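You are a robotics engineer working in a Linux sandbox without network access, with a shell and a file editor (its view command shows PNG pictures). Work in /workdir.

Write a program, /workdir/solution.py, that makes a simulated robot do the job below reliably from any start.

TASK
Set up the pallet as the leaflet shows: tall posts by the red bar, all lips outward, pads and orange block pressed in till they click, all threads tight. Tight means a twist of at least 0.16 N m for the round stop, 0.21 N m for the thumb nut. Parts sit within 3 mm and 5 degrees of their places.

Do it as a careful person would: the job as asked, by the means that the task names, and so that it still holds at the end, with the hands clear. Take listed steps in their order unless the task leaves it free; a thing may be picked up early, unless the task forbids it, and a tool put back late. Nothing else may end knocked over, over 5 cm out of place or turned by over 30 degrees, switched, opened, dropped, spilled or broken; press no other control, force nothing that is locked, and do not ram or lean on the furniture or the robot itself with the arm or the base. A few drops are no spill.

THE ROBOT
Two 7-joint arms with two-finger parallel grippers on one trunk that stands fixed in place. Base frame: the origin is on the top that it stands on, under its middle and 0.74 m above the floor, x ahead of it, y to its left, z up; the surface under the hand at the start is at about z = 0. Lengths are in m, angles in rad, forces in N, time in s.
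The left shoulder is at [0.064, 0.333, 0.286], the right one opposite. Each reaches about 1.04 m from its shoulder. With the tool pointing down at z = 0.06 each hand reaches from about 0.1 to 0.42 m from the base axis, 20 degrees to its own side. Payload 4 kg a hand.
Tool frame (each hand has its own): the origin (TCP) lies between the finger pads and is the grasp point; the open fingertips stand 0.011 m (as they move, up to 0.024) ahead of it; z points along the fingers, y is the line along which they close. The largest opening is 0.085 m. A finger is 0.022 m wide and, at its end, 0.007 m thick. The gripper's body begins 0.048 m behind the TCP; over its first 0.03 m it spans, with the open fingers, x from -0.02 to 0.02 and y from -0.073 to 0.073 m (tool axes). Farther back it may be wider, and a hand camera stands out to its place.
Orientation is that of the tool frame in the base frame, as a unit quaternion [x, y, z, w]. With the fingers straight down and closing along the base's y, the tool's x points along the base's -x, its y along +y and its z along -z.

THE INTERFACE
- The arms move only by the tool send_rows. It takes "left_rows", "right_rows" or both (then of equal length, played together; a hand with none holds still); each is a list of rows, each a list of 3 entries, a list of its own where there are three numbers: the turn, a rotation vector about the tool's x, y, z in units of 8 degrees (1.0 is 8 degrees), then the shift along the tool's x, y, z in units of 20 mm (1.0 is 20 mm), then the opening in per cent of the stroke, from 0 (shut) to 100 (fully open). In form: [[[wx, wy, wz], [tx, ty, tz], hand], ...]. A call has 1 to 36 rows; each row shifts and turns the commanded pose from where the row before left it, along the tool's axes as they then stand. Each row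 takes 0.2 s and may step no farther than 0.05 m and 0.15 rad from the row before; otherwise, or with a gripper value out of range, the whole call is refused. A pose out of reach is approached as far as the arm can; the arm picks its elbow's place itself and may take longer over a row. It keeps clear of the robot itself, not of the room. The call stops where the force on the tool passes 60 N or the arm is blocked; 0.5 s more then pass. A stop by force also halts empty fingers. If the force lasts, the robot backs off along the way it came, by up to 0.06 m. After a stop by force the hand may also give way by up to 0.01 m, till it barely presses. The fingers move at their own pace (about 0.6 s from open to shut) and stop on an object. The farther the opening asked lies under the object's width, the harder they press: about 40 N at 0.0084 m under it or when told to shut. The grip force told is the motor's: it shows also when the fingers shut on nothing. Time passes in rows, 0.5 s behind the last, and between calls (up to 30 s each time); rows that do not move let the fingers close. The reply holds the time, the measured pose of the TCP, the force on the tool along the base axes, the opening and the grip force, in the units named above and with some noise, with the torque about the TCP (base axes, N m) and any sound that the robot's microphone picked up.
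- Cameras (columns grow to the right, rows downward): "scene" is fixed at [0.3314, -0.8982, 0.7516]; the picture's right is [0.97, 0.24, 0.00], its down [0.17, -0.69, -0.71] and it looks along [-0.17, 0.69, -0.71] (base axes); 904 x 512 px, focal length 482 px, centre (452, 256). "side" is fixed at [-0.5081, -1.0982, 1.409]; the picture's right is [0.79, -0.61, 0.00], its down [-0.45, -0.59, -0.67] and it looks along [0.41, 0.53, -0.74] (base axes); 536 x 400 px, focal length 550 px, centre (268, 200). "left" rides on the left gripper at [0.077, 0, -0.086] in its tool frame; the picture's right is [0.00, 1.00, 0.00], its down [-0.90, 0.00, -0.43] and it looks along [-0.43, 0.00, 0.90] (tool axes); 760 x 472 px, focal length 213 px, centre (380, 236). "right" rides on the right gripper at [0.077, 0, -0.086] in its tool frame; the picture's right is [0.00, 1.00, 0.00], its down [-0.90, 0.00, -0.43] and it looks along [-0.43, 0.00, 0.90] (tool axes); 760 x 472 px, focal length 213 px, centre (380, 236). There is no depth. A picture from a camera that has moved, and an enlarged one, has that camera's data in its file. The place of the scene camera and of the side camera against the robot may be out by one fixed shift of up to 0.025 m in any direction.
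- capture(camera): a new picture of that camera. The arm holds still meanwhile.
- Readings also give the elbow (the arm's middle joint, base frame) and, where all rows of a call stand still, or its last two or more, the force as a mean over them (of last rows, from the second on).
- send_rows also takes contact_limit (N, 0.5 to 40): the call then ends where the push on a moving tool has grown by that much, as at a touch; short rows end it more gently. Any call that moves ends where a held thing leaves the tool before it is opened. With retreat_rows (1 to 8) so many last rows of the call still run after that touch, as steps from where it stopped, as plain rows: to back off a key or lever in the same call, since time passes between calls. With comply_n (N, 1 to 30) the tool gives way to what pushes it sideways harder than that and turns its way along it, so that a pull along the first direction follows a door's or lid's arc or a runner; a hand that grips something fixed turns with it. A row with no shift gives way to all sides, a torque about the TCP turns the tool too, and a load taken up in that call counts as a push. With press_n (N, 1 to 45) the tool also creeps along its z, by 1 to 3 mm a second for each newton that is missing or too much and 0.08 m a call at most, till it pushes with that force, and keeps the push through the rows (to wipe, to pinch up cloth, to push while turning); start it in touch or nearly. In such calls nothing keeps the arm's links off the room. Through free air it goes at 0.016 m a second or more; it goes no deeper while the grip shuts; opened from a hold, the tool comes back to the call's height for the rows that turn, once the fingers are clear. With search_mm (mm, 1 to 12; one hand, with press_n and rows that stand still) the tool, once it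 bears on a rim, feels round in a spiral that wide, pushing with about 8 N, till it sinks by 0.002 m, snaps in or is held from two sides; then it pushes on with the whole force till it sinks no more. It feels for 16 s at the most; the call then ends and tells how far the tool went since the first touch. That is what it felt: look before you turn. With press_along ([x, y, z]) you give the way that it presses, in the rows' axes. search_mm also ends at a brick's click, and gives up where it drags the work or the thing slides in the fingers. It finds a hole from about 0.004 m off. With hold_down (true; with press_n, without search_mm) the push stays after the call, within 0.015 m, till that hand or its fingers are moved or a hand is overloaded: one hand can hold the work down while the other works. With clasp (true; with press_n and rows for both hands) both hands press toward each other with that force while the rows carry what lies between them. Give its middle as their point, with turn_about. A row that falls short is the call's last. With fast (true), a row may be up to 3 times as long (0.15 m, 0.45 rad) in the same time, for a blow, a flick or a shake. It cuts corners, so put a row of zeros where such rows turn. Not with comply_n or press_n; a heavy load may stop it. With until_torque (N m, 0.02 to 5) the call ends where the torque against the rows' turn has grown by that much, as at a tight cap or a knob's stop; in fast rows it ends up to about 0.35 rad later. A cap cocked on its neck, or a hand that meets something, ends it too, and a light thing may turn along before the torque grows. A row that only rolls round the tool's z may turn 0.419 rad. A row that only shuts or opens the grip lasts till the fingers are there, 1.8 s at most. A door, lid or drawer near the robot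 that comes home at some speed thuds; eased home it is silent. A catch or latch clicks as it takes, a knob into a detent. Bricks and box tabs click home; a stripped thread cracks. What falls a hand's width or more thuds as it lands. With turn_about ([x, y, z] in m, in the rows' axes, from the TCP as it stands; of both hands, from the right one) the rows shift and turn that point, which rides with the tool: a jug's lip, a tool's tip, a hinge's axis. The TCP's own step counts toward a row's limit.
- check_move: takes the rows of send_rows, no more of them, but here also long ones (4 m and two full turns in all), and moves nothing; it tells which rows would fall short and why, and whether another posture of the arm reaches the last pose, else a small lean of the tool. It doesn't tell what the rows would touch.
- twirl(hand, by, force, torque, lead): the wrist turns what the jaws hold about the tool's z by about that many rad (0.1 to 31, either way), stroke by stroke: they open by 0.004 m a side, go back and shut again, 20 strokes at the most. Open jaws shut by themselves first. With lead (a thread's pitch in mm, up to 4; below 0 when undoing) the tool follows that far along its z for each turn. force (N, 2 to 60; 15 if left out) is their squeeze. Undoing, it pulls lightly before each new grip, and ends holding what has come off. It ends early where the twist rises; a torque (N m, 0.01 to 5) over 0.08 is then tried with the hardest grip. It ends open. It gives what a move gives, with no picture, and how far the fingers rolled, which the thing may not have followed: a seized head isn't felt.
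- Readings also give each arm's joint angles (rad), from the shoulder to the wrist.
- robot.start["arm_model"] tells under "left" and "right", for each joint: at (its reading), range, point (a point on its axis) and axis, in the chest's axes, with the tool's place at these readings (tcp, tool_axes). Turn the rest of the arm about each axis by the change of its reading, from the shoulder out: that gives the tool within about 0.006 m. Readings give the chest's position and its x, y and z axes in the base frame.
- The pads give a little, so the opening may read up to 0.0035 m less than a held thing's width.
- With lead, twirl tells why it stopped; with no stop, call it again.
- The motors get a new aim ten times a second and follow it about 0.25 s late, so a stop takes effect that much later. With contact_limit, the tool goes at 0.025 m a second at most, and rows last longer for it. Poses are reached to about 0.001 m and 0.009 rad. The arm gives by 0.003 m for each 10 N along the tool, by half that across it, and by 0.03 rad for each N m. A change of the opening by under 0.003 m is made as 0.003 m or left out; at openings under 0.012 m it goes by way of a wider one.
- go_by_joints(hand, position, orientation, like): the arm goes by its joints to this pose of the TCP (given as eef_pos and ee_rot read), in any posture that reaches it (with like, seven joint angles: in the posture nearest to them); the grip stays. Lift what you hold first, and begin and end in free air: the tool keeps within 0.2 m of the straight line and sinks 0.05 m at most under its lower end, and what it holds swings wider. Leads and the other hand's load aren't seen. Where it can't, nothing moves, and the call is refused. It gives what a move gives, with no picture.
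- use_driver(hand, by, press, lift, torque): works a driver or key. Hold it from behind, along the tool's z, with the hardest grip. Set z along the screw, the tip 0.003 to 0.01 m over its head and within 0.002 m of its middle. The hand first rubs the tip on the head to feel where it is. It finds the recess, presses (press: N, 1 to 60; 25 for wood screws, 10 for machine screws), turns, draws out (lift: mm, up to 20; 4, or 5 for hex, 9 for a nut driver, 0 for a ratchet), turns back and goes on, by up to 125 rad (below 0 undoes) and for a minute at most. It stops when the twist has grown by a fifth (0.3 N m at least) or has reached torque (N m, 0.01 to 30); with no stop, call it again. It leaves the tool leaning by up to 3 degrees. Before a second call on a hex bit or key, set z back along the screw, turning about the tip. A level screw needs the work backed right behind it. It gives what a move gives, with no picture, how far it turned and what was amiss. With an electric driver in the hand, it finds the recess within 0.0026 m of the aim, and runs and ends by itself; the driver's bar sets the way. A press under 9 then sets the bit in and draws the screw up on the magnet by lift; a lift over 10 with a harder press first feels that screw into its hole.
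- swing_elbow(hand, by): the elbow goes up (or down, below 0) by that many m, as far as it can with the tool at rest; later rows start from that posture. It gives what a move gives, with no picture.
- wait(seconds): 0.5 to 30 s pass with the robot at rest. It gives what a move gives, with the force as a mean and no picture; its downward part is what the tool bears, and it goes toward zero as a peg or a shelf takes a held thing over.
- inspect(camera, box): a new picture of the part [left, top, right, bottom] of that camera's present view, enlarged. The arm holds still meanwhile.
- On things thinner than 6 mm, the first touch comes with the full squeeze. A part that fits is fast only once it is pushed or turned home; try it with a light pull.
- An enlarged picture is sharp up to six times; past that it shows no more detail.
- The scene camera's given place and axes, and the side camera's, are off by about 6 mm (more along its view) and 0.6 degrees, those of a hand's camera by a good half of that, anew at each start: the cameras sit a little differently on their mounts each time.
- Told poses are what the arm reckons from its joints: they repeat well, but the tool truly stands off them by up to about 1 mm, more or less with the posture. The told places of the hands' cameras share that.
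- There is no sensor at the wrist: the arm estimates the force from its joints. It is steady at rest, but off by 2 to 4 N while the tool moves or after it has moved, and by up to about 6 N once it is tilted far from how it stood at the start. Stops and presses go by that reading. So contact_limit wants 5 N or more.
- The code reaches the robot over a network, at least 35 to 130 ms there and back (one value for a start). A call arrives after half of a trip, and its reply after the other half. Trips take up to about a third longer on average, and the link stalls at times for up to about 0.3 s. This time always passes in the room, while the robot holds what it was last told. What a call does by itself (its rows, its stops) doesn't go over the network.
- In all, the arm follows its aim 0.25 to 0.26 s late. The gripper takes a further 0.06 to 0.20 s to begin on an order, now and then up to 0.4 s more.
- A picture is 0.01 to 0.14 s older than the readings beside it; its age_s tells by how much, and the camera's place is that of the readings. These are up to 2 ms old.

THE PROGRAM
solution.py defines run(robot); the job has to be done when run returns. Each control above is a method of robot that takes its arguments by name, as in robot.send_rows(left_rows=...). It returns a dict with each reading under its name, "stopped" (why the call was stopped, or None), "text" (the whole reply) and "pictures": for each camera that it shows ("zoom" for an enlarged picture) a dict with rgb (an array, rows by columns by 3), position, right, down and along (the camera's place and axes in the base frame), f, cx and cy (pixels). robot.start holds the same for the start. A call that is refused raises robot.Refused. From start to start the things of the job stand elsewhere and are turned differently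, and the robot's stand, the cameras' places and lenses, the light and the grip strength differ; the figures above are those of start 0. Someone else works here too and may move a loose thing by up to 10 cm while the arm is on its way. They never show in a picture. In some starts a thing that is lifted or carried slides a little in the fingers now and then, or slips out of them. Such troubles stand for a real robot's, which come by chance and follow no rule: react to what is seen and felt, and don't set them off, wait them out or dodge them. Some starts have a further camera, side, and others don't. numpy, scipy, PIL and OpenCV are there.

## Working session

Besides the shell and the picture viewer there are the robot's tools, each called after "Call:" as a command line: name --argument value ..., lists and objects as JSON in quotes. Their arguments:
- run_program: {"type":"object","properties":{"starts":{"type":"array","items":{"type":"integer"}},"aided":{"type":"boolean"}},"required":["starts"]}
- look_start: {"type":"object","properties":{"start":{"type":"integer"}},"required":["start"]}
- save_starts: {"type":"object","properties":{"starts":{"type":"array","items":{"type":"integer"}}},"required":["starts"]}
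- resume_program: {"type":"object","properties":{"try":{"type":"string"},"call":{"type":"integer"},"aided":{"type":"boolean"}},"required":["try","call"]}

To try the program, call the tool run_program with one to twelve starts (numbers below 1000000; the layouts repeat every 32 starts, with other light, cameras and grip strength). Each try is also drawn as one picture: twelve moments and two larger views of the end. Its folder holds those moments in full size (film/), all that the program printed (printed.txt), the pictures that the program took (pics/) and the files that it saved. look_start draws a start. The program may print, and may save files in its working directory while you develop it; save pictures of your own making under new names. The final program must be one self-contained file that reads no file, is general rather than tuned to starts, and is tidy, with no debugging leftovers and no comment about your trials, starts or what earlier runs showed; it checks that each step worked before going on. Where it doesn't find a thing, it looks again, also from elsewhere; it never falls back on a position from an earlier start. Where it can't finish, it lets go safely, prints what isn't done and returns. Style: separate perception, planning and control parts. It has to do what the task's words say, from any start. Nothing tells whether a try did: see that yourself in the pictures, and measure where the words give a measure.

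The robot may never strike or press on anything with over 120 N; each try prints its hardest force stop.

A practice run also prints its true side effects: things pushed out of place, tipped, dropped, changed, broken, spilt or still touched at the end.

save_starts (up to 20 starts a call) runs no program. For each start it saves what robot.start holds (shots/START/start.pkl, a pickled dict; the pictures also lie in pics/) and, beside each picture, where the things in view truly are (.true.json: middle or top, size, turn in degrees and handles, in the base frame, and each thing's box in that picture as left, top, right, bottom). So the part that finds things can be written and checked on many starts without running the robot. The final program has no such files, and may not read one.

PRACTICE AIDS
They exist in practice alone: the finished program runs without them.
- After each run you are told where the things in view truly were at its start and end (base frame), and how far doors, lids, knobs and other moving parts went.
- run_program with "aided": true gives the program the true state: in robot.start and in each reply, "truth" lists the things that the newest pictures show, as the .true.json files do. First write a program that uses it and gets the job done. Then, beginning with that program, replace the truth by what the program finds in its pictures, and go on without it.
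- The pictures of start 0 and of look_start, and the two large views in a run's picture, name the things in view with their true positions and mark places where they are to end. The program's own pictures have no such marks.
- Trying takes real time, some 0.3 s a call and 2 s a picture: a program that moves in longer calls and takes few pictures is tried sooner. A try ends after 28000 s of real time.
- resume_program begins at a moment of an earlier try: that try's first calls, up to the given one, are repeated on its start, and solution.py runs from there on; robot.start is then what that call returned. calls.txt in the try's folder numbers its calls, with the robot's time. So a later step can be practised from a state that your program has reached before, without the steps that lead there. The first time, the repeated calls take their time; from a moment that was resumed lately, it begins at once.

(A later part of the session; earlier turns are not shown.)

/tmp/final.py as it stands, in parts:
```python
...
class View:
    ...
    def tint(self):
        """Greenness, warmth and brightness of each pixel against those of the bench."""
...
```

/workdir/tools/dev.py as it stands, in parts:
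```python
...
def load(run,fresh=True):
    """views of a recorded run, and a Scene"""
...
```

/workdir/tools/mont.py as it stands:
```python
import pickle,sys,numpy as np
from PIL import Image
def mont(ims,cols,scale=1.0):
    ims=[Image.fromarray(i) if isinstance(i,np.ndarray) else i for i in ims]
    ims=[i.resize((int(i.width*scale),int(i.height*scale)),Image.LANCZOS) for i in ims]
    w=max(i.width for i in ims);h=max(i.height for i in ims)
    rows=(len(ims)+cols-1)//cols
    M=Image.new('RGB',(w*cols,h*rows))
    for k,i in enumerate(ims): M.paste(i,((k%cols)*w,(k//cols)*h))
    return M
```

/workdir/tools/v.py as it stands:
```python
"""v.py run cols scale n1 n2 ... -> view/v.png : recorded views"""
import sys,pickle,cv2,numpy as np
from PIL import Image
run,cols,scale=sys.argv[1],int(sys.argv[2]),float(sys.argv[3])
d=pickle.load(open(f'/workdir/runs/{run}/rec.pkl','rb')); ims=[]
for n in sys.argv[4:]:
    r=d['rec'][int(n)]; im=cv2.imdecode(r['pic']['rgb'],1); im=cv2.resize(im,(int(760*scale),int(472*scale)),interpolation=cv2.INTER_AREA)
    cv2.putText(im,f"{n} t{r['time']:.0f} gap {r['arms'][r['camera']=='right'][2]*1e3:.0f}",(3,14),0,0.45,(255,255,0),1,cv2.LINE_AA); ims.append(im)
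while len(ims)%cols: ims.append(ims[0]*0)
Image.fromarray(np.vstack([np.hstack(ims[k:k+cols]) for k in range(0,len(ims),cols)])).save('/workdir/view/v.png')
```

```bash
cd /workdir && cat src/31_locate.py src/33_find.py
```

```text
class Patch:
    """A small picture, aimed straight at a place, of how well each pixel speaks for a colour."""

    def __init__(self, view, image, shape, place, play, cells=14):
        self.eye, self.cell = view.eye, shape.radius / cells
        self.axes = frame(place - view.eye, view.pose[:3, 1])
        self.range = np.linalg.norm(place - view.eye)
        self.half, self.margin = cells + 3, int(play / self.cell) + 2
        steps = (np.arange(2 * (2 * (self.half + self.margin) + 1)) / 2 - self.half - self.margin - 0.25) * self.cell
        points = place + steps[None, :, None] * self.axes[:, 0] + steps[:, None, None] * self.axes[:, 1]
        evidence = 2 * view.sample(image, view.project(points)[0]) - 1
        evidence[~view.sees(points.reshape(-1, 3)).reshape(evidence.shape)] = 0
        self.evidence = cv2.resize(evidence, None, fx=0.5, fy=0.5, interpolation=cv2.INTER_AREA)

    def flat(self, points):
        local = (points - self.eye) @ self.axes
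        return local[..., :2] / local[..., 2:] * self.range / self.cell

    def scores(self, hulls, shifts):
        """The evidence within the outline of the hulls, for each of the shifts of flat()."""
        stencil = np.zeros((2 * self.half + 1,) * 2, np.uint8)
        for hull in hulls:
            outline = cv2.convexHull(np.round((self.flat(hull) + self.half) * 16).astype(np.int32))
            cv2.fillConvexPoly(stencil, outline, 1, shift=4)
        sums = cv2.matchTemplate(self.evidence, stencil.astype(np.float32), cv2.TM_CCORR)
        cell = np.clip(np.round(shifts).astype(int) + self.margin, 0, 2 * self.margin)
        return sums[cell[:, 1], cell[:, 0]] * self.cell ** 2


def likely_poses(shape, shown, place, orientations, play, floor, count):
    """The poses near a place and over a floor, in the given orientations, whose outlines take in most of the colour."""
    patches = [Patch(view, image, shape, place, 1.6 * play) for view, image in shown]
    steps = np.linspace(-play, play, 2 * min(int(play / patches[0].cell), 7) + 1)
    places = place + np.stack(np.meshgrid(steps, steps, steps), -1).reshape(-1, 3)
    shifts = [patch.flat(places) for patch in patches]
    hulls = [corners - shape.middle for corners in shape.solids.grown(-0.4 * patches[0].cell).corners()]
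    found = []
    for R in orientations:
        turned = [hull @ R.T + place for hull in hulls]
        total = sum(patch.scores(turned, shift) for patch, shift in zip(patches, shifts))
        lowest = min(((shape.corners - shape.middle) @ R[2]).min(), (hulls[0] @ R[2]).min() - floor)
        total[places[:, 2] + lowest < -2.5 * MM] = -1
        best = total.argmax()
        found.append((total[best], pose(places[best] - R @ shape.middle, R)))
    poses = []
    for _, T in sorted(found, key=lambda item: -item[0]):
        if all(shape.difference(T, other)[1] > 0.45 for other in poses):
            poses.append(T)
        if len(poses) == count:
            break
    return poses


def outlined(view, plain, beyond, depth):
    """What the edges on a plain surface enclose, with the pixels beyond it that are known to belong."""
    scale = min(depth / view.f / (0.6 * MM), 1)
    light, plain, beyond = (cv2.resize(image.astype(np.float32), None, fx=scale, fy=scale, interpolation=cv2.INTER_AREA)
                            for image in (np.log(view.blurred(1).mean(2) + 20), plain, beyond))
    bend = np.abs(cv2.Laplacian(cv2.GaussianBlur(light, (0, 0), 0.9), -1, ksize=3)) * (plain > 0.9)
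    sharp = bend > max(5 * np.median(bend[plain >= min(plain.max(), 0.5)]), 0.03)
    empty = (cv2.blur(sharp.astype(np.float32), (5, 5)) < 0.25) & (beyond < 0.5)
    radius = 0.025 * scale * view.f / depth
    near = cv2.distanceTransform(empty.astype(np.uint8), cv2.DIST_L2, 3) < radius
    filled = cv2.distanceTransform(near.astype(np.uint8), cv2.DIST_L2, 3) > radius
    return cv2.resize(filled.astype(np.uint8), view.size.tolist()) > 0


def unexplained(view, colour, scene):
    """How much each pixel speaks for an unknown thing of that colour, from 0 to 1.

    Before a known thing of that colour it cannot tell, but on the deck's plain top edges give a part away.
    """
    share, alike = view.mask(colour) / np.float32(255), view.cover(scene.coloured(colour).grown(3 * MM))
    trust = np.where(alike, np.float32(0.45), np.float32(1))
    for deck in scene.of_kind("deck") if colour == DECK.colour else ():
        marks = DECK_MARKS.moved(deck.pose) + scene.bulk(deck).near(deck.middle, 0.3) + view.screens
        plain = view.cover(DECK_FACE.moved(deck.pose)) & ~view.cover(marks.grown(3 * MM))
        if plain.any():
            beyond = share * ~alike * ~view.cover(view.screens.grown(5 * MM))
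            trust = np.where(plain, outlined(view, plain, beyond, np.linalg.norm(deck.middle - view.eye)), trust)
    return share * trust


def colour_shares(colours, points, views, scene, anywhere=False):
    """In what share of the views that show a point before the bench it has each colour, and how many do."""
    totals, count = np.zeros((len(colours), len(points)), np.float32), np.zeros(len(points), np.float32)
    cards = joined(thing.bulk[1:] for thing in scene.of_kind("leaflet"))
    screens = (BINS.moved(scene.bench) + cards).grown(8 * MM)
    top = box((*0.015 - BENCH, -MM), (*BENCH - 0.015, 0), 1).moved(scene.bench)
    for view in views:
        pixels, depth = view.project(points)
        seen = np.flatnonzero(view.inside(pixels) & (depth > 0.02))
        columns, rows = np.round(pixels[seen]).astype(int).T
        clear = ((view.cover(top) | anywhere) & ~view.cover(screens + view.screens.grown(4 * MM)))[rows, columns]
        count[seen[clear]] += 1
        for total, colour in zip(totals, colours):
            total[seen[clear]] += unexplained(view, colour, scene)[rows[clear], columns[clear]]
    return totals / np.maximum(count, 1), count


def sweep(shape, z, levels, views, scene):
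    """Finds a large level thing by laying its sections at some heights over the bench, turned every way."""
    cell, reach = 0.01, int(shape.radius / 0.01) + 4
    grid = ground_grid(-BENCH, BENCH, cell)
    points = np.concatenate([apply(scene.bench, grid.reshape(-1, 3)) + level * Z for level in levels])
    (share,), count = colour_shares([shape.colour], points, views, scene, anywhere=True)
    evidence = np.where(count > 0, ramp(share, 0.3, 0.8) - 0.5, 0)
    evidence[scene.bulk().distance(points) < cell] = -0.5
    around = ground_grid([-reach * cell] * 2, [(reach + 0.5) * cell] * 2, cell)
    yaws = np.arange(0, 2 * np.pi / shape.folds, 0.06)
    scores = np.zeros((len(yaws),) + grid.shape[:2])
    for score, yaw in zip(scores, yaws):
        for level, layer in zip(levels, evidence.reshape((-1,) + score.shape)):
            away = shape.solids.moved(pose(z * Z, rot(yaw * Z))).distance(around + level * Z)
            stencil = np.where(away < 0.5 * cell, 1, np.where((away > cell) & (away < 3 * cell), -0.5, 0))
            score += cv2.filter2D(layer, -1, stencil, borderType=cv2.BORDER_CONSTANT)
    k, *where = np.unravel_index(scores.argmax(), scores.shape)
    return scene.bench @ pose(grid[tuple(where)] + z * Z, rot(yaws[k] * Z))


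def find_large(kind, views, scene):
    """The likeliest pose of the leaflet, the deck or a tray."""
    shape, z, levels = LARGE[kind]
    T = sweep(shape, z, levels, views, scene)
    starts = [T, T @ turn(Z, np.pi)] if shape.folds == 1 else [T]
    if kind == "leaflet":
        starts = [max(starts, key=lambda start: start[:3, 1] @ scene.bench[:3, 0])]
    views = [view for view in views if view.sees(apply(T, shape.points[::5])).mean() > 0.1] or views
    fits = [fit(shape, T, views, (20, 12, 8, 5, 3), LEVEL, others=scene.screens(), doubt=2 * MM) for T in starts]
    return Thing(kind, shape, *best_of(fits))


def best_of(fits):
    """The best of some poses with their scores."""
    return max(fits, key=lambda found: found[1])


def by_score(thing):
    return thing.score


SURE = 0.78


@dataclass(eq=False)
class Spot:
    """A place where something of a colour seems to lie, and the close views of it."""
    colour: str
    place: np.ndarray
    views: list = field(default_factory=list)


def find_spots(kinds, ground, views, scene, spare):
    """The largest lumps of those parts' colours over the ground that no known thing accounts for."""
    colours = [SHAPES[kind].colour for kind in kinds]
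    sizes = {SHAPES[kind].colour: SHAPES[kind].radius for kind in sorted(kinds, key=lambda kind: -SHAPES[kind].radius)}
    floors = np.where(scene.deck.solids.distance(ground + 0.02 * Z) < 0.01, DECK_TOP, FLOORS[-2])
    for body in [thing.solids[:1] for thing in scene.things if thing.kind in KINDS]:
        over = body.distance(ground + body.poses[0, 2, 3] * Z) < 5 * MM
        floors[over] = np.maximum(floors[over], body.poses[0, 2, 3] + body.extents[0, 2])
    levels = np.maximum(floors - DECK_TOP, 0)[:, None] + np.arange(0.005, 0.08, 0.008)
    points = (ground[:, None] + levels[..., None] * Z).reshape(-1, 3)
    shares, seen = colour_shares(list(sizes), points, views, scene)
    heights = (levels - floors[:, None]).ravel()
    spots = []
    for (colour, size), share in zip(sizes.items(), shares):
        weights = ramp(share * seen / (seen + 1), 0.45, 0.65) * (heights < 0.002 + 1.3 * size)
        inner = np.flatnonzero(weights)
        inner = inner[(scene.bulk() + scene.trunk).distance(points[inner]) > (8 if colour == "cream" else 2) * MM]
        near = cKDTree(points[inner]).query_ball_point(points[inner], size + 3 * MM)
        left = weights[inner]
        for _ in range(colours.count(colour) + spare if len(inner) else 0):
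            lump = max(near, key=lambda members: left[members].sum())
            if left[lump].sum() < 0.4 * (size / 0.01) ** 2:
                break
            spots.append(Spot(colour, np.average(points[inner[lump]], 0, left[lump])))
            left = left * (np.linalg.norm((points[inner] - spots[-1].place)[:, :2], axis=1) > size + 8 * MM)
    return spots


@functools.cache
def all_ways_up(shape):
    """Orientations that cover every way in which a shape can lie."""
    ups = unit([up for up in itertools.product((0, 1, -1), repeat=3) if any(up)])
    kept = np.zeros((0, 4, 4))
    for up in sorted(ups, key=np.count_nonzero):
        for T in turn(Z, circle(20)) @ pose(axes=frame(up, np.eye(3)[np.abs(up).argmin()]).T):
            if not (angle_between((T @ shape.twins(48))[:, None], kept) < 0.2).any():
                kept = np.concatenate([kept, T[None]])
    return kept[:, :3, :3]


def at_rest(thing, views, scene):
    """Sets a part exactly level if it lies flat on the bench or on a tray."""
    shape, T = thing.shape, thing.pose
    up = T[2, :3] * (np.abs(T[2, :3]) > 0.7)
    if not shape.folds and abs(T[2, 2]) < 0.7:
        up = T[2, :3] * (1, 1, 0)
    if unit(up) @ T[2, :3] < np.cos(0.14):
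        return thing
    R = rot(np.cross(T[:3, :3] @ unit(up), Z)) @ T[:3, :3]
    level = pose(thing.middle - R @ shape.middle, R)
    foot = apply(level, shape.corners)[:, 2].min()
    floor = min(FLOORS, key=lambda z: abs(z - foot))
    if abs(floor - foot) < 2 * MM:
        level = shifted(level, (floor - foot) * Z)
    level, score = fit(shape, level, views, (1.5, 1, 0.7), LEVEL, others=scene.screens(thing))
    return replace(thing, pose=level, score=score) if score > thing.score - 0.05 else thing


def recognise(spot, kinds, scene):
    """Which of those kinds of part lies at a spot, and how."""
    shown = [(view, unexplained(view, spot.colour, scene)) for view in spot.views[:4]]
    others, found, rng = scene.screens(), [], np.random.default_rng(0)
    floor = DECK_TOP * (scene.deck.solids.distance(ring(0.015, 0.02, 8, spot.place[:2])).max() < 0)

    def fitted(kind, T, reaches):
        thing = Thing(kind, SHAPES[kind], *fit(SHAPES[kind], T, spot.views[:4], reaches, others=others))
        depth = -min(thing.corners[:, 2].min(), others.distance(thing.solids[:1].skin(0.01)).min() - MM)
        return replace(thing, score=thing.score - 0.3 * ramp(depth, 3 * MM, 8 * MM))

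    for count, jitter in ((8, 0), (24, 3 * MM)):
        for kind in kinds:
            shape = SHAPES[kind]
            play = min(0.006 + 0.35 * shape.radius, 0.022)
            reaches = np.array([4, 3, 1.8, 1.1]) * min(shape.radius / 0.02, 1.2)
            starts = likely_poses(shape, shown, spot.place, all_ways_up(shape), play, floor, count)
            starts += [shifted(T, rng.normal(0, jitter, 3)) for T in starts[:8] * 2 if jitter]
            best = max((fitted(kind, T, reaches) for T in starts), key=by_score)
            body = shape.solids.poses[0, :3, 3]
            flips = [best.pose @ pose(body - R @ body, R) for R in rot(np.pi * np.array([0 * X, X, Y, Z]))]
            tried = [fitted(kind, T, (2.5, 1.5, 1, 0.7)) for T in flips]
            log("   flips", kind, [round(float(t.score), 2) for t in tried])
            found += tried
        if max(found, key=by_score).score > SURE:
            break
    return at_rest(max(found, key=by_score), spot.views, scene)


def gone(thing, view, scene):
    """Whether a view shows that a thing is no longer where it was."""
    points = thing.solids.grown(-2.5 * MM).skin(max(thing.shape.radius / 6, 3 * MM))
    seen = view.sees(points) & ~(scene.screens(thing).grown(3 * MM) + view.screens.grown(4 * MM)).hide(points, view.eye)
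    if seen.mean() < 0.4 or np.linalg.norm(thing.middle - view.eye) > 0.45:
        return False
    return view.shade(thing.shape.colour, view.project(points[seen])[0]).mean() < 0.35


def unmatched(thing, views, scene):
    """Whether the views show no edges where a thing ought to have them."""
    others = scene.screens(thing)
    shown, total = np.sum([agreement(thing.shape, thing.pose, view, others, 2.5 * MM) for view in views], 0)
    log("there?", thing.kind, round(shown), round(total))
    return total > 60 and shown < 0.3 * total


# How far things may be from where they are thought to be, along and about the axes.
RESTING = (3 * MM, 3 * MM, 0.4 * MM, 0.02, 0.02, 0.1)
STANDING = (3 * MM, 3 * MM, 0.7 * MM, 0.003, 0.003, 0.02)
MOUNTED = (0.6 * MM, 0.6 * MM, 0.15 * MM, 0.003, 0.003, 0.01)
OFFERED = (1.5 * MM, 1.5 * MM, 0.1 * MM, 0.02, 0.02, 0.02)
HELD = (0.7 * MM, MM, 0.25 * MM, 0.015, 0.025, 0.03)
SLID = (0.5 * MM, MM, 4 * MM, 0.02, 0.08, 0.03)


def track(thing, view, scene, slack, axes=np.eye(3), reach=4, start=None, about=None):
    """Fits a thing to one close view, from where it is thought to be or from the given start."""
    reaches = [step for step in (12, 8, 6, 4, 3, 2, 1.2, 0.8, 0.6) if step <= reach]
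    return fit(thing.shape, thing.pose if start is None else start, [view], reaches, slack, axes,
               scene.screens(thing).grown(0.8 * MM), 0.15 * MM, about=about)


def track_deck(view, scene):
    """The deck's pose in a close view. The fit is also tried from all round, lest it take one edge for another."""
    T, score = best_of(track(scene.deck, view, scene, STANDING, reach=reach) for reach in (2, 6))
    starts = shifted(T, ring(2 * MM, 0, 6))
    other, better = best_of(track(scene.deck, view, scene, STANDING, reach=2, start=start) for start in starts)
    return (other, better) if better > score + 0.02 else (T, score)


def in_hand(thing, tool, gap, view, scene):
    """The pose of a held part: near to where it was in the fingers, unless it has slid down or swung."""
    firm, score = track(thing, view, scene, HELD, tool[:3, :3], 2)
    aside = abs((apply(firm, thing.shape.middle[None])[0] - thing.middle) @ tool[:3, 0])
    if score > 0.82 and aside < 1.2 * MM:
        return firm, score
    for nudge in ring(1.5 * MM, 0, 6) @ tool[:3, :3].T if score < 0.75 else ():
        T, fitness = track(thing, view, scene, HELD, tool[:3, :3], 2, shifted(thing.pose, nudge))
        if fitness > score + 0.03:
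            firm, score, aside = T, fitness, abs((T - thing.pose)[:3, 3] @ tool[:3, 0])
    face = ground_grid((-0.01, fingertip(gap) - 0.035), (0.0101, fingertip(gap)), 2 * MM)
    face = apply(tool, face.reshape(-1, 3)[:, [0, 2, 1]])
    depth = thing.solids.distance(face)
    pinch = pose(face[depth < max(depth.min() + MM, 0)].mean(0), tool[:3, :3])
    axes = frame(tool[:3, 1], Z)[:, [0, 2, 1]] * (-1, 1, 1)
    starts = [shifted(pinch @ turn(Y, angle) @ inverse(pinch) @ thing.pose, -drop * MM * Z)
              for angle in ((0,) if score > 0.6 else (0, 0.25, -0.25)) for drop in (2, 6, 11)]
    found = [track(thing, view, scene, SLID, axes, 3, start, pinch[:3, 3]) for start in starts]
    found = [(T, fitness) for T, fitness in found if thing.shape.solids.moved(T).distance(face).min() < MM]
    slid, better = best_of(found or [(firm, score)])
    log("  firm", round(score, 2), round(aside * 1e3, 1), "slid", round(better, 2), ((slid - thing.pose)[:3, 3] * 1e3).round(1))
    sank = (slid - thing.pose)[2, 3] < 0 or score < 0.6
    return (slid, better) if sank and better > score + (0.05 if aside < 1.2 * MM else -0.02) else (firm, score)


def on_seat(thing, seat, view, scene):
    """The pose of a part that stands on or over its seat."""
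    kind = KINDS[thing.kind]
    slack = (0.25 * MM, 0.25 * MM, 4 * MM, 0.01, 0.01, 0.3 if kind.pitch else 0.02)
    seat = thing.shape.twin_near(seat, thing.pose)
    starts = [shifted(seat @ turn(Z, angle), height * MM * Z) for height in range(0, min(kind.entry, 12) + 1, 3)
              for angle in ((0, np.pi / 8) if thing.shape.folds == 8 else (0,))]
    return best_of(track(thing, view, scene, slack, reach=2, start=T) for T in starts)
```

```bash
cd /workdir && export PYTHONPATH=$PYTHONPATH:tools OMP_NUM_THREADS=1 && cat src/32_scene.py src/30_view.py && python3 tools/v.py 047_start90 2 1 114 115 116 117 && cp view/v.png view/v1.png && python3 tools/v.py 047_start99 2 1 123 124
```

```text
def ground_grid(low, high, cell, z=0.0):
    xs, ys = (np.arange(a, b, cell) for a, b in zip(low, high))
    return np.stack(np.broadcast_arrays(xs[:, None], ys[None], z), -1)


def find_bench(views):
    """The bench's frame: its green top gives the place, and the beige walls on two sides the way round."""
    cell, grid = 0.01, ground_grid((-1.5, -1.5), (1.501, 1.501), 0.01)
    points = grid.reshape(-1, 3)
    green = np.max([np.where(view.sees(points), view.shade("bench", view.project(points)[0]), -1)
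                    for view in views], 0).reshape(grid.shape[:2])
    evidence = np.where(green < 0, 0, 1.15 * green - 0.15).astype(np.float32)
    found = []
    for yaw in np.radians(np.arange(-90, 90, 1.5)):
        turned = cv2.warpAffine(evidence, cv2.getRotationMatrix2D((150, 150), -np.degrees(yaw), 1), evidence.shape)
        sums = cv2.blur(turned, tuple(int(round(2 * half / cell)) | 1 for half in BENCH[::-1]))
        best = np.unravel_index(sums.argmax(), sums.shape)
        found.append((sums[best], turn(Z, yaw) @ pose(grid[best])))
    bench = max(found, key=lambda item: item[0])[1]

    around = ground_grid(-BENCH - 0.3, BENCH + 0.3, 0.03).reshape(-1, 3)
    beyond = np.abs(around[:, :2]) - BENCH
    around = around[(beyond.max(1) > 0.07) & (beyond.min(1) < 0)]
    walled = np.where((around[:, :2] > BENCH).any(1), 1, -1)
    around = apply(bench, around)
    votes = 0
    for view in views:
        greenness, warmth, _ = view.sample(view.tint(), view.project(around)[0]).T
        votes += (view.sees(around) * (greenness < -0.1) * walled * np.clip(warmth - 0.07, -0.1, 0.1)).sum()
    return bench if votes > 0 else bench @ turn(Z, np.pi)


@dataclass(eq=False)
class Thing:
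    """Something on the bench; base is what it has been mounted on."""
    kind: str
    shape: Shape
    pose: np.ndarray
    score: float = 1.0
    base: "Thing" = None

    @property
    def middle(self):
        return apply(self.pose, self.shape.middle[None])[0]

    @property
    def solids(self):
        return self.shape.solids.moved(self.pose)

    @property
    def bulk(self):
        return self.shape.bulk.moved(self.pose)

    @property
    def corners(self):
        return apply(self.pose, self.shape.corners)

    @property
    def outline(self):
        return apply(self.pose, self.shape.points[::len(self.shape.points) // 100 + 1])


class Scene:
    """All that is known about the room.

    doubt is how far the bench may be off, and unexplored the height that unknown things may reach up to.
    """

    def __init__(self, arms):
        self.arms, self.trunk = arms, trunk_solids([arm.kinematics.shoulder for arm in arms])
        self.forget()

    def forget(self):
        self.things, self.bench, self.doubt, self.unexplored = [], np.eye(4), 0.035, 0.27

    def of_kind(self, kind):
        return [thing for thing in self.things if thing.kind == kind]

    def loose(self):
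        return [thing for thing in self.things if thing.kind in KINDS and not thing.base]

    @property
    def deck(self):
        return self.of_kind("deck")[0]

    def move(self, thing, T):
        """Gives a thing a new pose, and takes along what is mounted on it."""
        for other in self.things:
            if other.base is thing:
                self.move(other, T @ inverse(thing.pose) @ other.pose)
        thing.pose = T

    def remove(self, thing):
        """Strikes a thing out, with what is mounted on it."""
        self.things[:] = [other for other in self.things if thing not in (other, other.base)]

    def missing(self):
        return [name for name, kind in KINDS.items() for _ in range(kind.count - len(self.of_kind(name)))]

    def bulk(self, *without):
        return joined(thing.bulk for thing in self.things if thing not in without)

    def screens(self, *without):
        """What the things surely hide from view."""
        return joined(thing.solids for thing in self.things if thing not in without).grown(-MM)

    def coloured(self, colour):
        return joined(thing.solids for thing in self.things if thing.shape.colour == colour)

    def robot(self):
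        """The robot as it now stands in the way of the cameras."""
        return self.trunk + joined(arm.links() + hand(max(arm.gap - 3 * MM, 0)).moved(arm.tool) for arm in self.arms)

    def space(self, arm, *without, parked=False):
        top = box((*-BENCH - 0.03, -0.1), (*BENCH + 0.03, self.unexplored), 1)
        others = joined((other.parked() if parked else other).bulk() for other in self.arms if other is not arm)
        standing = ROOM.grown(self.doubt).moved(self.bench) + self.trunk + others + self.bulk(*without)
        return Space(arm, self.bench, top.moved(self.bench), standing)

    def around(self, place, radius, cell=0.005):
        ground = self.ground(cell, 0.01)
        away = np.linalg.norm((ground - place)[:, :2], axis=1)
        return ground[away < away.min() + radius]

    def ground(self, cell, border=0.0):
        """Places on the bench that the arms can get at."""
        cells = apply(self.bench, ground_grid(border - BENCH, BENCH - border, cell).reshape(-1, 3))
        reach = np.min([np.linalg.norm((cells - arm.kinematics.shoulder)[:, :2], axis=1) for arm in self.arms], 0)
        return cells[(reach < 0.8) & (self.trunk.distance(cells) > 0)]


# =============================================================================
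# Perception
# =============================================================================

class View:
    """One picture with its camera. mount is the shared correction of the camera's told pose."""

    def __init__(self, picture, mount, screens=Solids()):
        self.rgb, self.mount, self.screens = picture["rgb"], mount, screens
        self.told = pose(picture["position"], frame(picture["along"], picture["down"]))
        self.f, self.centre = picture["f"], np.array([picture["cx"], picture["cy"]]) - 0.5
        self.size = np.array(self.rgb.shape[1::-1])

    @property
    def pose(self):
        return self.told @ self.mount.error

    @property
    def eye(self):
        return self.pose[:3, 3]

    def project(self, points):
        local = (points - self.eye) @ self.pose[:3, :3]
        return self.centre + self.f * local[..., :2] / np.maximum(local[..., 2:], 1e-3), local[..., 2]

    def inside(self, pixels, border=2):
        return ((pixels > border) & (pixels < self.size - 1 - border)).all(-1)

    def sees(self, points, border=2):
        pixels, depth = self.project(points)
        return self.inside(pixels, border) & (depth > 0.02) & ~self.screens.hide(points, self.eye)

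    @staticmethod
    def sample(image, pixels):
        flat = np.clip(pixels, -9, 9999).astype(np.float32).reshape(-1, 2)
        padded = np.resize(flat, (len(flat) // 1024 + 1, 1024, 2))
        values = cv2.remap(image, padded, None, cv2.INTER_LINEAR, borderMode=cv2.BORDER_REPLICATE)
        return values.reshape((-1,) + image.shape[2:])[:len(flat)].reshape(pixels.shape[:-1] + image.shape[2:])

    @functools.lru_cache(maxsize=8)
    def blurred(self, sigma):
        return cv2.GaussianBlur(self.rgb.astype(np.float32), (0, 0), sigma)

    @functools.lru_cache(maxsize=2)
    def tint(self):
        """Greenness, warmth and brightness of each pixel against those of the bench."""
        r, g, b = np.moveaxis(np.log(self.blurred(1) + 4), -1, 0)
        tint = np.stack([g - (r + b) / 2, r - b, (r + g + b) / 3], -1)
        coarse = tint[::4, ::4]
        green = coarse[(coarse[..., 0] > 0.16) & (np.abs(coarse[..., 1]) < 0.4) & (coarse[..., 2] > 3.6)]
        if len(green) > 0.12 * coarse[..., 0].size:
            self.mount.bench = np.median(green, 0)
        return tint - self.mount.bench.astype(np.float32)

    def shade(self, colour, pixels):
        """How much the pixels are of that colour, from 0 to 1."""
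        return self.sample(self.mask(colour), pixels) / np.float32(255)

    @functools.lru_cache(maxsize=100)
    def mask(self, colour):
        return (255 * self._likeness(colour)).astype(np.uint8)

    def _likeness(self, colour):
        green, warm, light = np.moveaxis(self.tint(), -1, 0)
        if colour == "bench":
            return ramp(green, -0.13, -0.07) * ramp(np.abs(warm), 0.25, 0.15)
        if colour == "blue":
            return np.maximum(ramp(warm, -0.3, -0.6), 0.45 * ramp(warm, -0.1, -0.19) * ramp(green, -0.15, -0.21))
        hue = (green + 0.19) / np.maximum(warm - 0.2, 0.1)
        if colour in ("red", "orange"):
            return ramp(warm, 0.45, 0.8) * (ramp(hue, -0.15, -0.3) if colour == "red" else ramp(hue, -0.3, -0.15))
        if colour == "black":
            dark = np.maximum(ramp(green, -0.03, -0.09) * ramp(light, -0.2, -0.45) * ramp(warm, 0.02, 0.09),
                              ramp(light, -1.05, -1.3) * ramp(warm, -0.15, -0.03))
            brass = ramp(warm, 0.45, 0.7) * ramp(hue, 0.15, 0.25)
            return np.maximum(dark * ramp(warm, 0.6, 0.45), brass)
        grey = ramp(green, -0.05, -0.12) * ramp(green, -0.36, -0.28) * ramp(warm, 0.5, 0.36)
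        if colour == "cream":
            return grey * ramp(warm, 0.06, 0.12) * ramp(light, -1.1, -0.7)
        return grey * ramp(warm, 0.11, 0.05) * ramp(warm, -0.3, -0.18) * ramp(light, 0.35, 0.15)

    def cover(self, solids):
        """The pixels that the solids take up."""
        image = np.zeros(self.rgb.shape[:2], np.uint8)
        for corners in solids.corners():
            depth = self.project(corners)[1] - 0.01
            front, back = depth > 0, depth <= 0
            if front.any():
                share = (depth[front, None] / (depth[front, None] - depth[back]))[..., None]
                cut = (corners[front, None] * (1 - share) + corners[back] * share).reshape(-1, 3)
                pixels = self.project(np.concatenate([corners[front], cut]))[0]
                cv2.fillConvexPoly(image, cv2.convexHull(np.round(pixels).astype(np.int32)), 1)
        return image > 0


@dataclass
class Mount:
    """What is learnt about a camera: how it truly sits, and how the bench's green looks to it."""
    error: np.ndarray = field(default_factory=lambda: np.eye(4))
    bench: np.ndarray = field(default_factory=lambda: np.array([0.21, -0.06, 4.55]))


@dataclass
class Edges:
    """Edge points of a shape, and where a picture shows them."""
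    view: View
    points: np.ndarray
    pixels: np.ndarray
    normals: np.ndarray
    weights: np.ndarray
    stretch: np.ndarray
    outline: np.ndarray

    def misfit(self, T):
        """How far each point is off across its edge (m), and how a twist in the camera's frame moves it."""
        local = apply(inverse(self.view.pose) @ T, self.points)
        flat = local[:, :2] / local[:, 2:]
        off = (((self.pixels - self.view.centre) / self.view.f - flat) * self.normals).sum(1) * local[:, 2]
        slope = np.column_stack([self.normals, -(self.normals * flat).sum(1)])
        return off, np.column_stack([slope, np.cross(local, slope)])


def find_edges(shape, T, view, reach, others=Solids()):
    """Looks up to reach (m) to both sides of each visible edge point for that edge in the picture."""
    eye = apply(inverse(T), view.eye[None])[0]
    facing = np.einsum("nkj,nj->nk", shape.faces, unit(eye - shape.points))
    outline = facing[:, 0] * facing[:, 1] < 0
    is_rim = shape.sorts == RIM
    inner = (shape.sorts == CREASE) & (facing.min(1) > 0.12) & (reach < 2.1 * MM)
    use = np.flatnonzero(outline | inner | is_rim & (facing[:, 0] > 0.25))
    use = use[~shape.solids.grown(-0.5 * MM).hide(shape.points[use], eye)]
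    points = apply(T, shape.points[use])
    seen = view.sees(points) & ~others.hide(points, view.eye)
    use, points = use[seen], points[seen]
    if not len(use):
        return Edges(view, points, *np.zeros((2, 0, 2)), *np.zeros((2, 0)), np.zeros(0, bool))
    pixels, depth = view.project(points)
    along = unit(view.project(points + 1e-4 * shape.tangents[use] @ T[:3, :3].T)[0] - pixels)
    normals = along[:, ::-1] * [1, -1]
    outward = view.project(points + 1e-4 * shape.outward[use] @ T[:3, :3].T)[0] - pixels
    normals *= np.where((normals * outward).sum(1) < 0, -1, 1)[:, None]

    span = max(reach * view.f / np.median(depth), 2.5)
    step = max(span / 12, 0.7)
    offsets = np.arange(-int(span / step) - 2, int(span / step) + 3) * step
    lines = pixels[:, None] + offsets[:, None] * normals[:, None]
    image = view.blurred(1 if step < 1.6 else 2)
    profile = sum(view.sample(image, lines + k * max(step, 1.5) * along[:, None]) for k in (-1, 0, 1)) / 3
    change = profile[:, 2:] - profile[:, :-2]
    slope = np.linalg.norm(change, axis=2)
    contrast = slope[:, 1:-1] / (profile[:, 2:-2].mean(2) + 25) / min(step, 1.5)
    peak = (slope[:, 1:-1] >= slope[:, :-2]) & (slope[:, 1:-1] > slope[:, 2:])
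    own, beyond = (view.shade(shape.colour, lines[:, 2:-2] + k * max(2.2, step) * normals[:, None]) for k in (-1, 1))
    likely = np.where(outline[use, None], (0.05 + 0.95 * own) * (1 - 0.65 * beyond), 0.5 * own * beyond)
    likely = np.where(is_rim[use, None], (0.05 + 0.95 * own) * (change[:, 1:-1].sum(2) < 0), likely)
    worth = peak * likely * ramp(contrast, 0.02, 0.06) * (0.5 + np.minimum(contrast, 0.5))
    best = (worth * np.exp(-(offsets[2:-2] / span) ** 2)).argmax(1)
    rows = np.arange(len(use))
    left, top, right = (slope[rows, best + k] for k in range(3))
    offset = offsets[best + 2] + step * np.clip(0.5 * (right - left) / (2 * top - left - right + 1e-6), -0.5, 0.5)
    return Edges(view, shape.points[use], pixels + offset[:, None] * normals, normals, worth[rows, best],
                 shape.stretch[use], outline[use] | is_rim[use])


def twist_map(T):
    """Carries a twist (shift, turn) from the frame T into the frame that T is given in."""
    M = np.zeros((6, 6))
    M[:3, :3] = M[3:, 3:] = T[:3, :3]
    M[:3, 3:] = np.cross(T[:3, 3], T[:3, :3], axis=0)
    return M


def twisted(T, twist):
    return T @ pose(twist[:3], rot(twist[3:]))


def twist_between(A, B):
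    D = inverse(A) @ B
    return np.concatenate([D[:3, 3], Rotation.from_matrix(D[:3, :3]).as_rotvec()])


def robust(off, scale):
    return np.maximum(1 - (off / scale) ** 2, 0) ** 2


FREE = (0.02, 0.02, 0.02, 0.5, 0.5, 0.5)
LEVEL = (0.02, 0.02, 1e-6, 1e-6, 1e-6, 0.5)
MOUNT_SLACK = (0.004, 0.004, 0.006, 0.006, 0.006, 0.006)
EDGE_NOISE = 0.7 * MM


def fit(shape, T, views, reaches, slack=FREE, axes=np.eye(3), others=Solids(), doubt=0.6 * MM, mount=None, about=None):
    """Moves a shape from T onto its edges in the views; gives its pose and how well it then agrees with them.

    slack is how freely it moves along the axes, and turns about them at its middle or at the given point.
    doubt is how far each view may be off by itself. If the views' common mount is given, it is corrected as well.
    """
    start = pivot = pose(apply(T, shape.middle[None])[0] if about is None else about, axes)
    hold = inverse(start) @ T
    sights = [pose(axes=frame(axes.T @ (start[:3, 3] - view.eye), axes.T @ view.pose[:3, 1])) for view in views]
    nudges = np.zeros((len(views), 6))
    spread = np.array([1, 1, 3.5] + [0.4 / shape.radius] * 3) * doubt

    def seen_by(k):
        return twisted(pivot @ sights[k], nudges[k]) @ inverse(sights[k]) @ hold

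    for reach in np.array(reaches) * MM:
        found = [find_edges(shape, seen_by(k), view, reach, others) for k, view in enumerate(views)]
        view_slack = spread * min(1, 3 * doubt / reach) ** 3
        stiffness = np.concatenate([slack, MOUNT_SLACK] + [view_slack] * len(views)) ** -2.0
        for scale in (1.6, 1.1):
            corrected = twist_between(np.eye(4), mount.error) if mount else np.zeros(6)
            moved = [twist_between(start, pivot), corrected, *nudges]
            H, g = np.diag(stiffness), -stiffness * np.concatenate(moved)
            for k, edges in enumerate(found):
                off, by_camera = edges.misfit(seen_by(k))
                by_shape = by_camera @ twist_map(inverse(edges.view.pose) @ pivot)
                J = np.hstack([by_shape, -by_camera * bool(mount), by_shape @ twist_map(sights[k])])
                weight = edges.weights * edges.stretch * robust(off, scale * reach) / EDGE_NOISE ** 2
                which = np.r_[:12, 6 * k + 12:6 * k + 18]
                H[np.ix_(which, which)] += J.T @ (J * weight[:, None])
                g[which] += J.T @ (weight * off)
            step = np.linalg.solve(H, g).reshape(-1, 6)
            pivot, nudges = twisted(pivot, step[0]), nudges + step[2:]
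            if mount:
                mount.error = twisted(mount.error, step[1])
    shown, total = np.sum([agreement(shape, seen_by(k), view, others, doubt) for k, view in enumerate(views)], 0)
    return pivot @ hold, shown / (total + 5) - 0.003 * ((nudges / spread) ** 2).sum(1).mean()


def agreement(shape, T, view, others, finest):
    """How many of a shape's edge points a view shows where they should be, and how many it ought to."""
    grain = max(finest, 0.5 * MM, 1.2 * np.linalg.norm(T[:3, 3] - view.eye) / view.f)
    edges = find_edges(shape, T, view, min(1.5 * grain, max(2 * MM, 2 * finest)), others)
    weight = edges.stretch * np.where(edges.outline, 1, 0.4)
    return (weight * ramp(edges.weights, 0.02, 0.15) * robust(edges.misfit(T)[0], 2 * grain)).sum(), weight.sum()
```

View /workdir/view/v1.png

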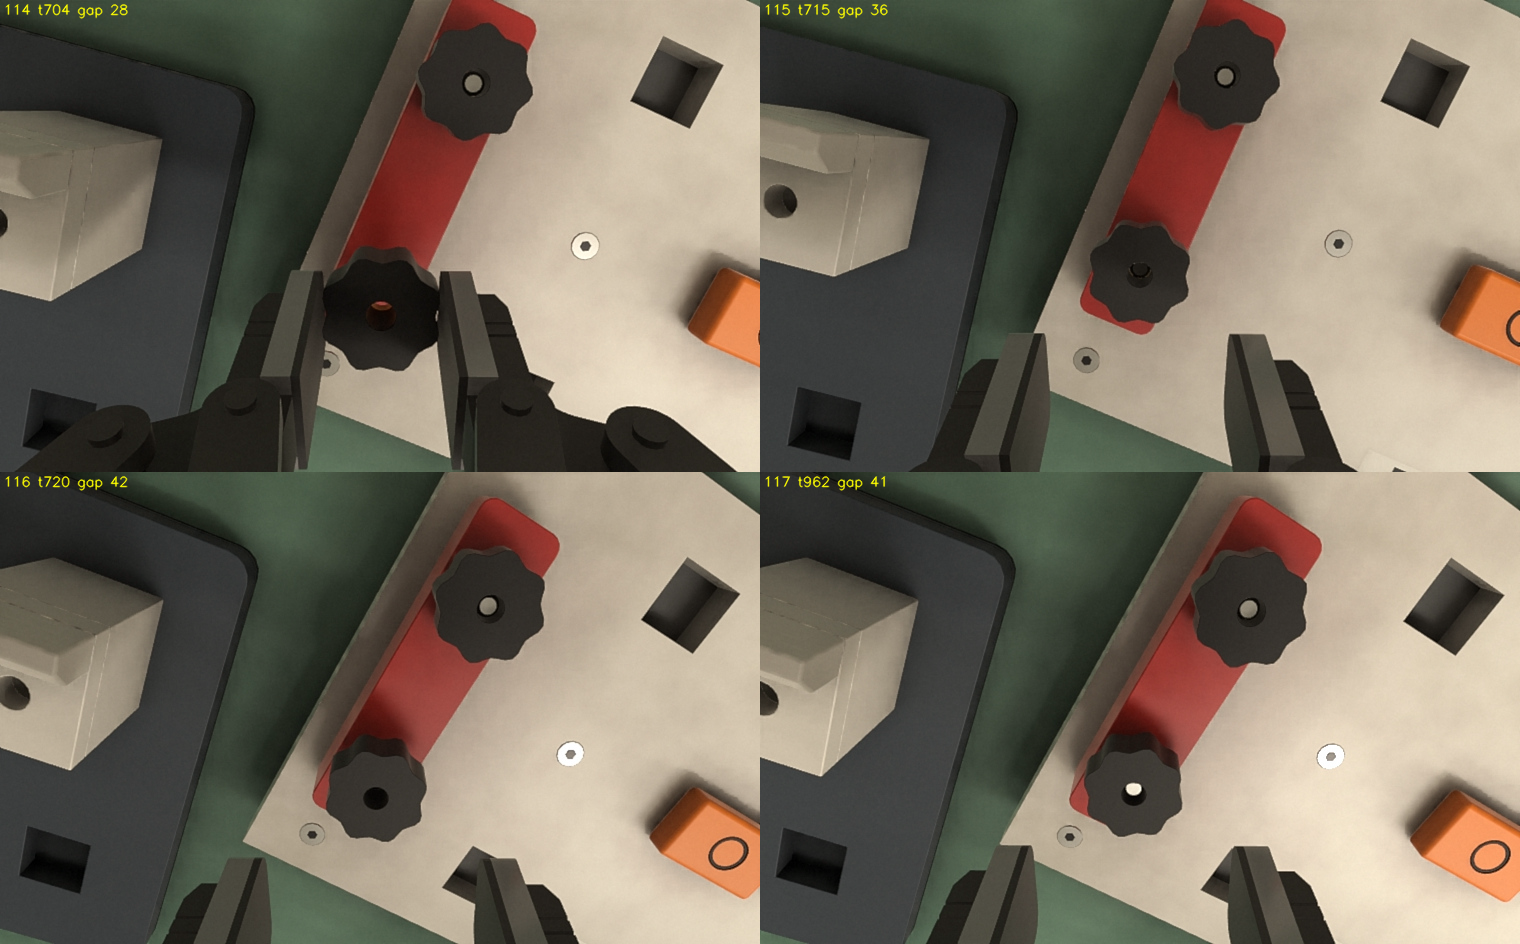

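View /workdir/view/v.png

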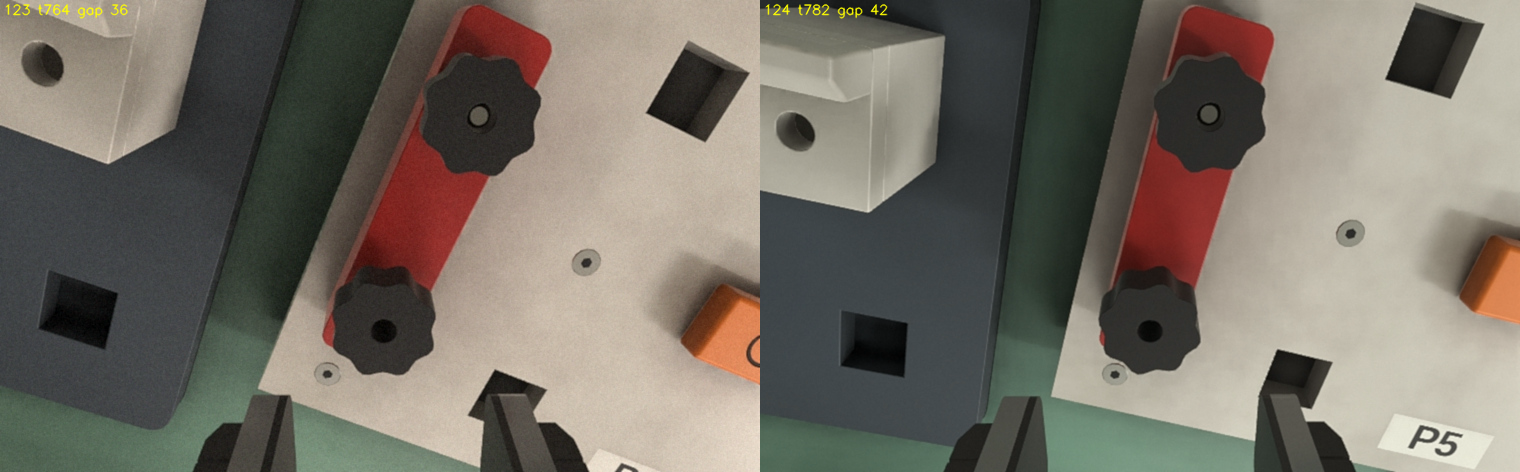

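```bash
cd /workdir && export PYTHONPATH=$PYTHONPATH:tools OMP_NUM_THREADS=1 && cat tools/dev.py; cat tools/v.py
```

```text
import glob,os,sys,pickle,time
sys.path.insert(0,'/workdir/tools')
from mont import mont
for _f in sorted(glob.glob('/workdir/src/*.py')): exec(compile(open(_f).read(),_f,'exec'))
np.set_printoptions(precision=3,suppress=True,linewidth=170)
def overlay(shape,T,view,reach=1*MM,img=None,crop=False):
    im=view.rgb.copy() if img is None else img
    e=find_edges(shape,T,view,reach)
    px=view.project(apply(T,e.points))[0]
    for p,w,o in zip(px,e.weights,e.misfit(T)[0]):
        c=(0,255,0) if w>0.1 and abs(o)<0.5*MM else (255,255,0) if w>0.1 else (255,0,255)
        cv2.circle(im,tuple(np.round(p*16).astype(int).tolist()),12,c,-1,cv2.LINE_AA,4)
    return im
def wire(im,view,solids,col=(255,0,0)):
    for c in solids.corners():
        px,d=view.project(c)
        if (d>0.01).all(): cv2.polylines(im,[cv2.convexHull(np.round(px*8).astype(np.int32))],True,col,1,cv2.LINE_AA,3)
    return im
def start(s): return pickle.load(open(f'/workdir/shots/{s}/start.pkl','rb'))
def eul(T): return f"{(T[:3,3]*1e3).round(1)}{Rotation.from_matrix(T[:3,:3]).as_euler('xyz',degrees=True).round(1)}"
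def log(*a): print(*a)
def load(run,fresh=True):
    """views of a recorded run, and a Scene"""
    d=pickle.load(open(glob.glob(f'/workdir/runs/{run}/rec.pkl')[0],'rb')); st=d['start']
    arms=[Arm(h,Kinematics(st['arm_model'][h],np.array(st['chest position']))) for h in SIDES]
    mounts={}; views=[]
    for k,r in enumerate(d['rec']):
        p=dict(r['pic']); p['rgb']=cv2.imdecode(p['rgb'],1)
        m=mounts.setdefault(r['camera'],Mount())
        if not fresh: m.error=r['mount']
        v=View(p,m,Solids(*r['screens'])); v.camera=r['camera']; v.number=k; v.time=r['time']; v.arms=r['arms']; views.append(v)
    for a,(q,t,g) in zip(arms,d['rec'][-1]['arms']): a.q,a.tool,a.gap=q,t,g
    return views,Scene(arms),d
def things_of(d): return [Thing(k,(SHAPES[k] if k in SHAPES else LARGE[k][0]),T,s) for k,T,s in d['things']]
def crop(im,view,T,shape,size=300,m=1.25):
    c,dep=view.project(apply(T,shape.middle[None])); r=shape.radius*m*view.f/dep[0]
    M=np.array([[size/2/r,0,size/2-c[0,0]*size/2/r],[0,size/2/r,size/2-c[0,1]*size/2/r]])
    out=cv2.warpAffine(im,M,(size,size),flags=cv2.INTER_CUBIC); return out,M
def show(shape,T,view,size=300,gain=1.0,dots=True):
    out,M=crop(np.clip(view.rgb*gain,0,255).astype(np.uint8),view,T,shape,size)
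    if dots:
        e=find_edges(shape,T,view,1*MM); px=view.project(apply(T,e.points))[0]@M[:,:2].T+M[:,2]
        for p,w,o in zip(px,e.weights,e.misfit(T)[0]):
            cv2.circle(out,tuple(np.round(p*16).astype(int).tolist()),14,(0,255,0) if w>0.1 and abs(o)<0.5*MM else (255,255,0) if w>0.1 else (255,0,255),-1,cv2.LINE_AA,4)
    return out
"""v.py run cols scale n1 n2 ... -> view/v.png : recorded views"""
import sys,pickle,cv2,numpy as np
from PIL import Image
run,cols,scale=sys.argv[1],int(sys.argv[2]),float(sys.argv[3])
d=pickle.load(open(f'/workdir/runs/{run}/rec.pkl','rb')); ims=[]
for n in sys.argv[4:]:
    r=d['rec'][int(n)]; im=cv2.imdecode(r['pic']['rgb'],1); im=cv2.resize(im,(int(760*scale),int(472*scale)),interpolation=cv2.INTER_AREA)
    cv2.putText(im,f"{n} t{r['time']:.0f} gap {r['arms'][r['camera']=='right'][2]*1e3:.0f}",(3,14),0,0.45,(255,255,0),1,cv2.LINE_AA); ims.append(im)
while len(ims)%cols: ims.append(ims[0]*0)
Image.fromarray(np.vstack([np.hstack(ims[k:k+cols]) for k in range(0,len(ims),cols)])).save('/workdir/view/v.png')
```

```bash
cd /workdir && export PYTHONPATH=$PYTHONPATH:tools OMP_NUM_THREADS=1 && cat > /tmp/b1.py <<'EOF'
from dev import *
for run,ns in (('047_start90',(110,111,112,113,114,115,116,117)),('047_start99',(121,122,123,124,134,135))):
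    views,scene,d=load(run,False)
    for v in views[:max(ns)+1]:
        t=v.tint()
        if v.number in ns:
            raw=t+v.mount.bench; c=raw[::4,::4]
            g=(c[...,0]>0.16)&(np.abs(c[...,1])<0.4)&(c[...,2]>3.6)
            dark=(c[...,2]<4.15)&(np.abs(c[...,0])<0.05)&(c[...,1]>-0.03)&(c[...,1]<0.25)&(c[...,2]>3.7)
            print(run,v.number,v.camera,'green share',g.mean().round(2),'ref',v.mount.bench,'dark',np.median(c[dark],0),'rel',np.median(c[dark],0)-v.mount.bench)
EOF
python3 /tmp/b1.py; grep -h "on seat nut" runs/0[34]*/log.txt | awk '{print $5}' | sort -n | awk '{a[NR]=$1} END{print NR; for(i=1;i<=25;i++) printf "%s ",a[i]; print ""; print a[int(NR/10)],a[int(NR/2)]}'; for k in block bar stop "tall post" "short post" pad; do echo -n "$k: "; grep -h "on seat $k" runs/0[34]*/log.txt | sed "s/.*on seat $k //" | awk '{print $1}' | sort -n | head -8 | tr '\n' ' '; echo; done
```

```text
047_start90 110 left green share 0.8 ref [0.21  0.007 4.872] dark [0.016 0.164 3.993] rel [-0.194  0.156 -0.879]
047_start90 111 left green share 0.46 ref [0.202 0.002 5.018] dark [0.02  0.167 3.901] rel [-0.182  0.165 -1.117]
047_start90 112 left green share 0.15 ref [0.194 0.037 4.264] dark [0.02  0.033 3.978] rel [-0.173 -0.004 -0.286]
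047_start90 113 left green share 0.15 ref [0.2   0.048 4.18 ] dark [0.018 0.013 3.88 ] rel [-0.182 -0.034 -0.3  ]
047_start90 114 left green share 0.15 ref [0.198 0.056 4.094] dark [0.02  0.024 3.83 ] rel [-0.178 -0.032 -0.264]
047_start90 115 left green share 0.16 ref [0.2   0.052 4.112] dark [0.018 0.017 3.845] rel [-0.182 -0.035 -0.267]
047_start90 116 left green share 0.16 ref [0.193 0.047 4.227] dark [0.018 0.022 3.994] rel [-0.175 -0.025 -0.233]
047_start90 117 left green share 0.16 ref [0.193 0.049 4.283] dark [0.019 0.043 3.934] rel [-0.173 -0.007 -0.35 ]
047_start99 121 right green share 0.11 ref [ 0.194 -0.049  4.982] dark [0.006 0.131 3.789] rel [-0.188  0.179 -1.193]
047_start99 122 right green share 0.1 ref [ 0.194 -0.049  4.982] dark [0.005 0.126 3.847] rel [-0.189  0.175 -1.134]
047_start99 123 right green share 0.11 ref [ 0.194 -0.049  4.982] dark [0.005 0.128 3.893] rel [-0.189  0.177 -1.089]
047_start99 124 left green share 0.13 ref [ 0.193 -0.062  4.092] dark [0.029 0.081 3.857] rel [-0.164  0.143 -0.235]
047_start99 134 right green share 0.33 ref [ 0.186 -0.016  4.564] dark [0.009 0.141 3.814] rel [-0.177  0.157 -0.75 ]
047_start99 135 right green share 0.32 ref [ 0.186 -0.015  4.639] dark [0.007 0.137 3.847] rel [-0.179  0.152 -0.792]
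366
0.06 0.35 0.42 0.52 0.67 0.73 0.74 0.74 0.77 0.78 0.78 0.78 0.78 0.79 0.79 0.8 0.8 0.8 0.81 0.81 0.81 0.81 0.82 0.82 0.82 
0.83 0.9
block: 0.17 0.6 0.79 0.8 0.83 0.84 0.84 0.85 
bar: 0.81 0.81 0.82 0.83 0.83 0.84 0.84 0.85 
stop: 0.16 0.42 0.54 0.55 0.56 0.57 0.62 0.62 
tall post: 0.66 0.71 0.73 0.73 0.74 0.74 0.77 0.77 
short post: 0.65 0.7 0.72 0.73 0.74 0.74 0.75 0.76 
pad: 0.0 0.69 0.69 0.74 0.75 0.75 0.76 0.76 
```

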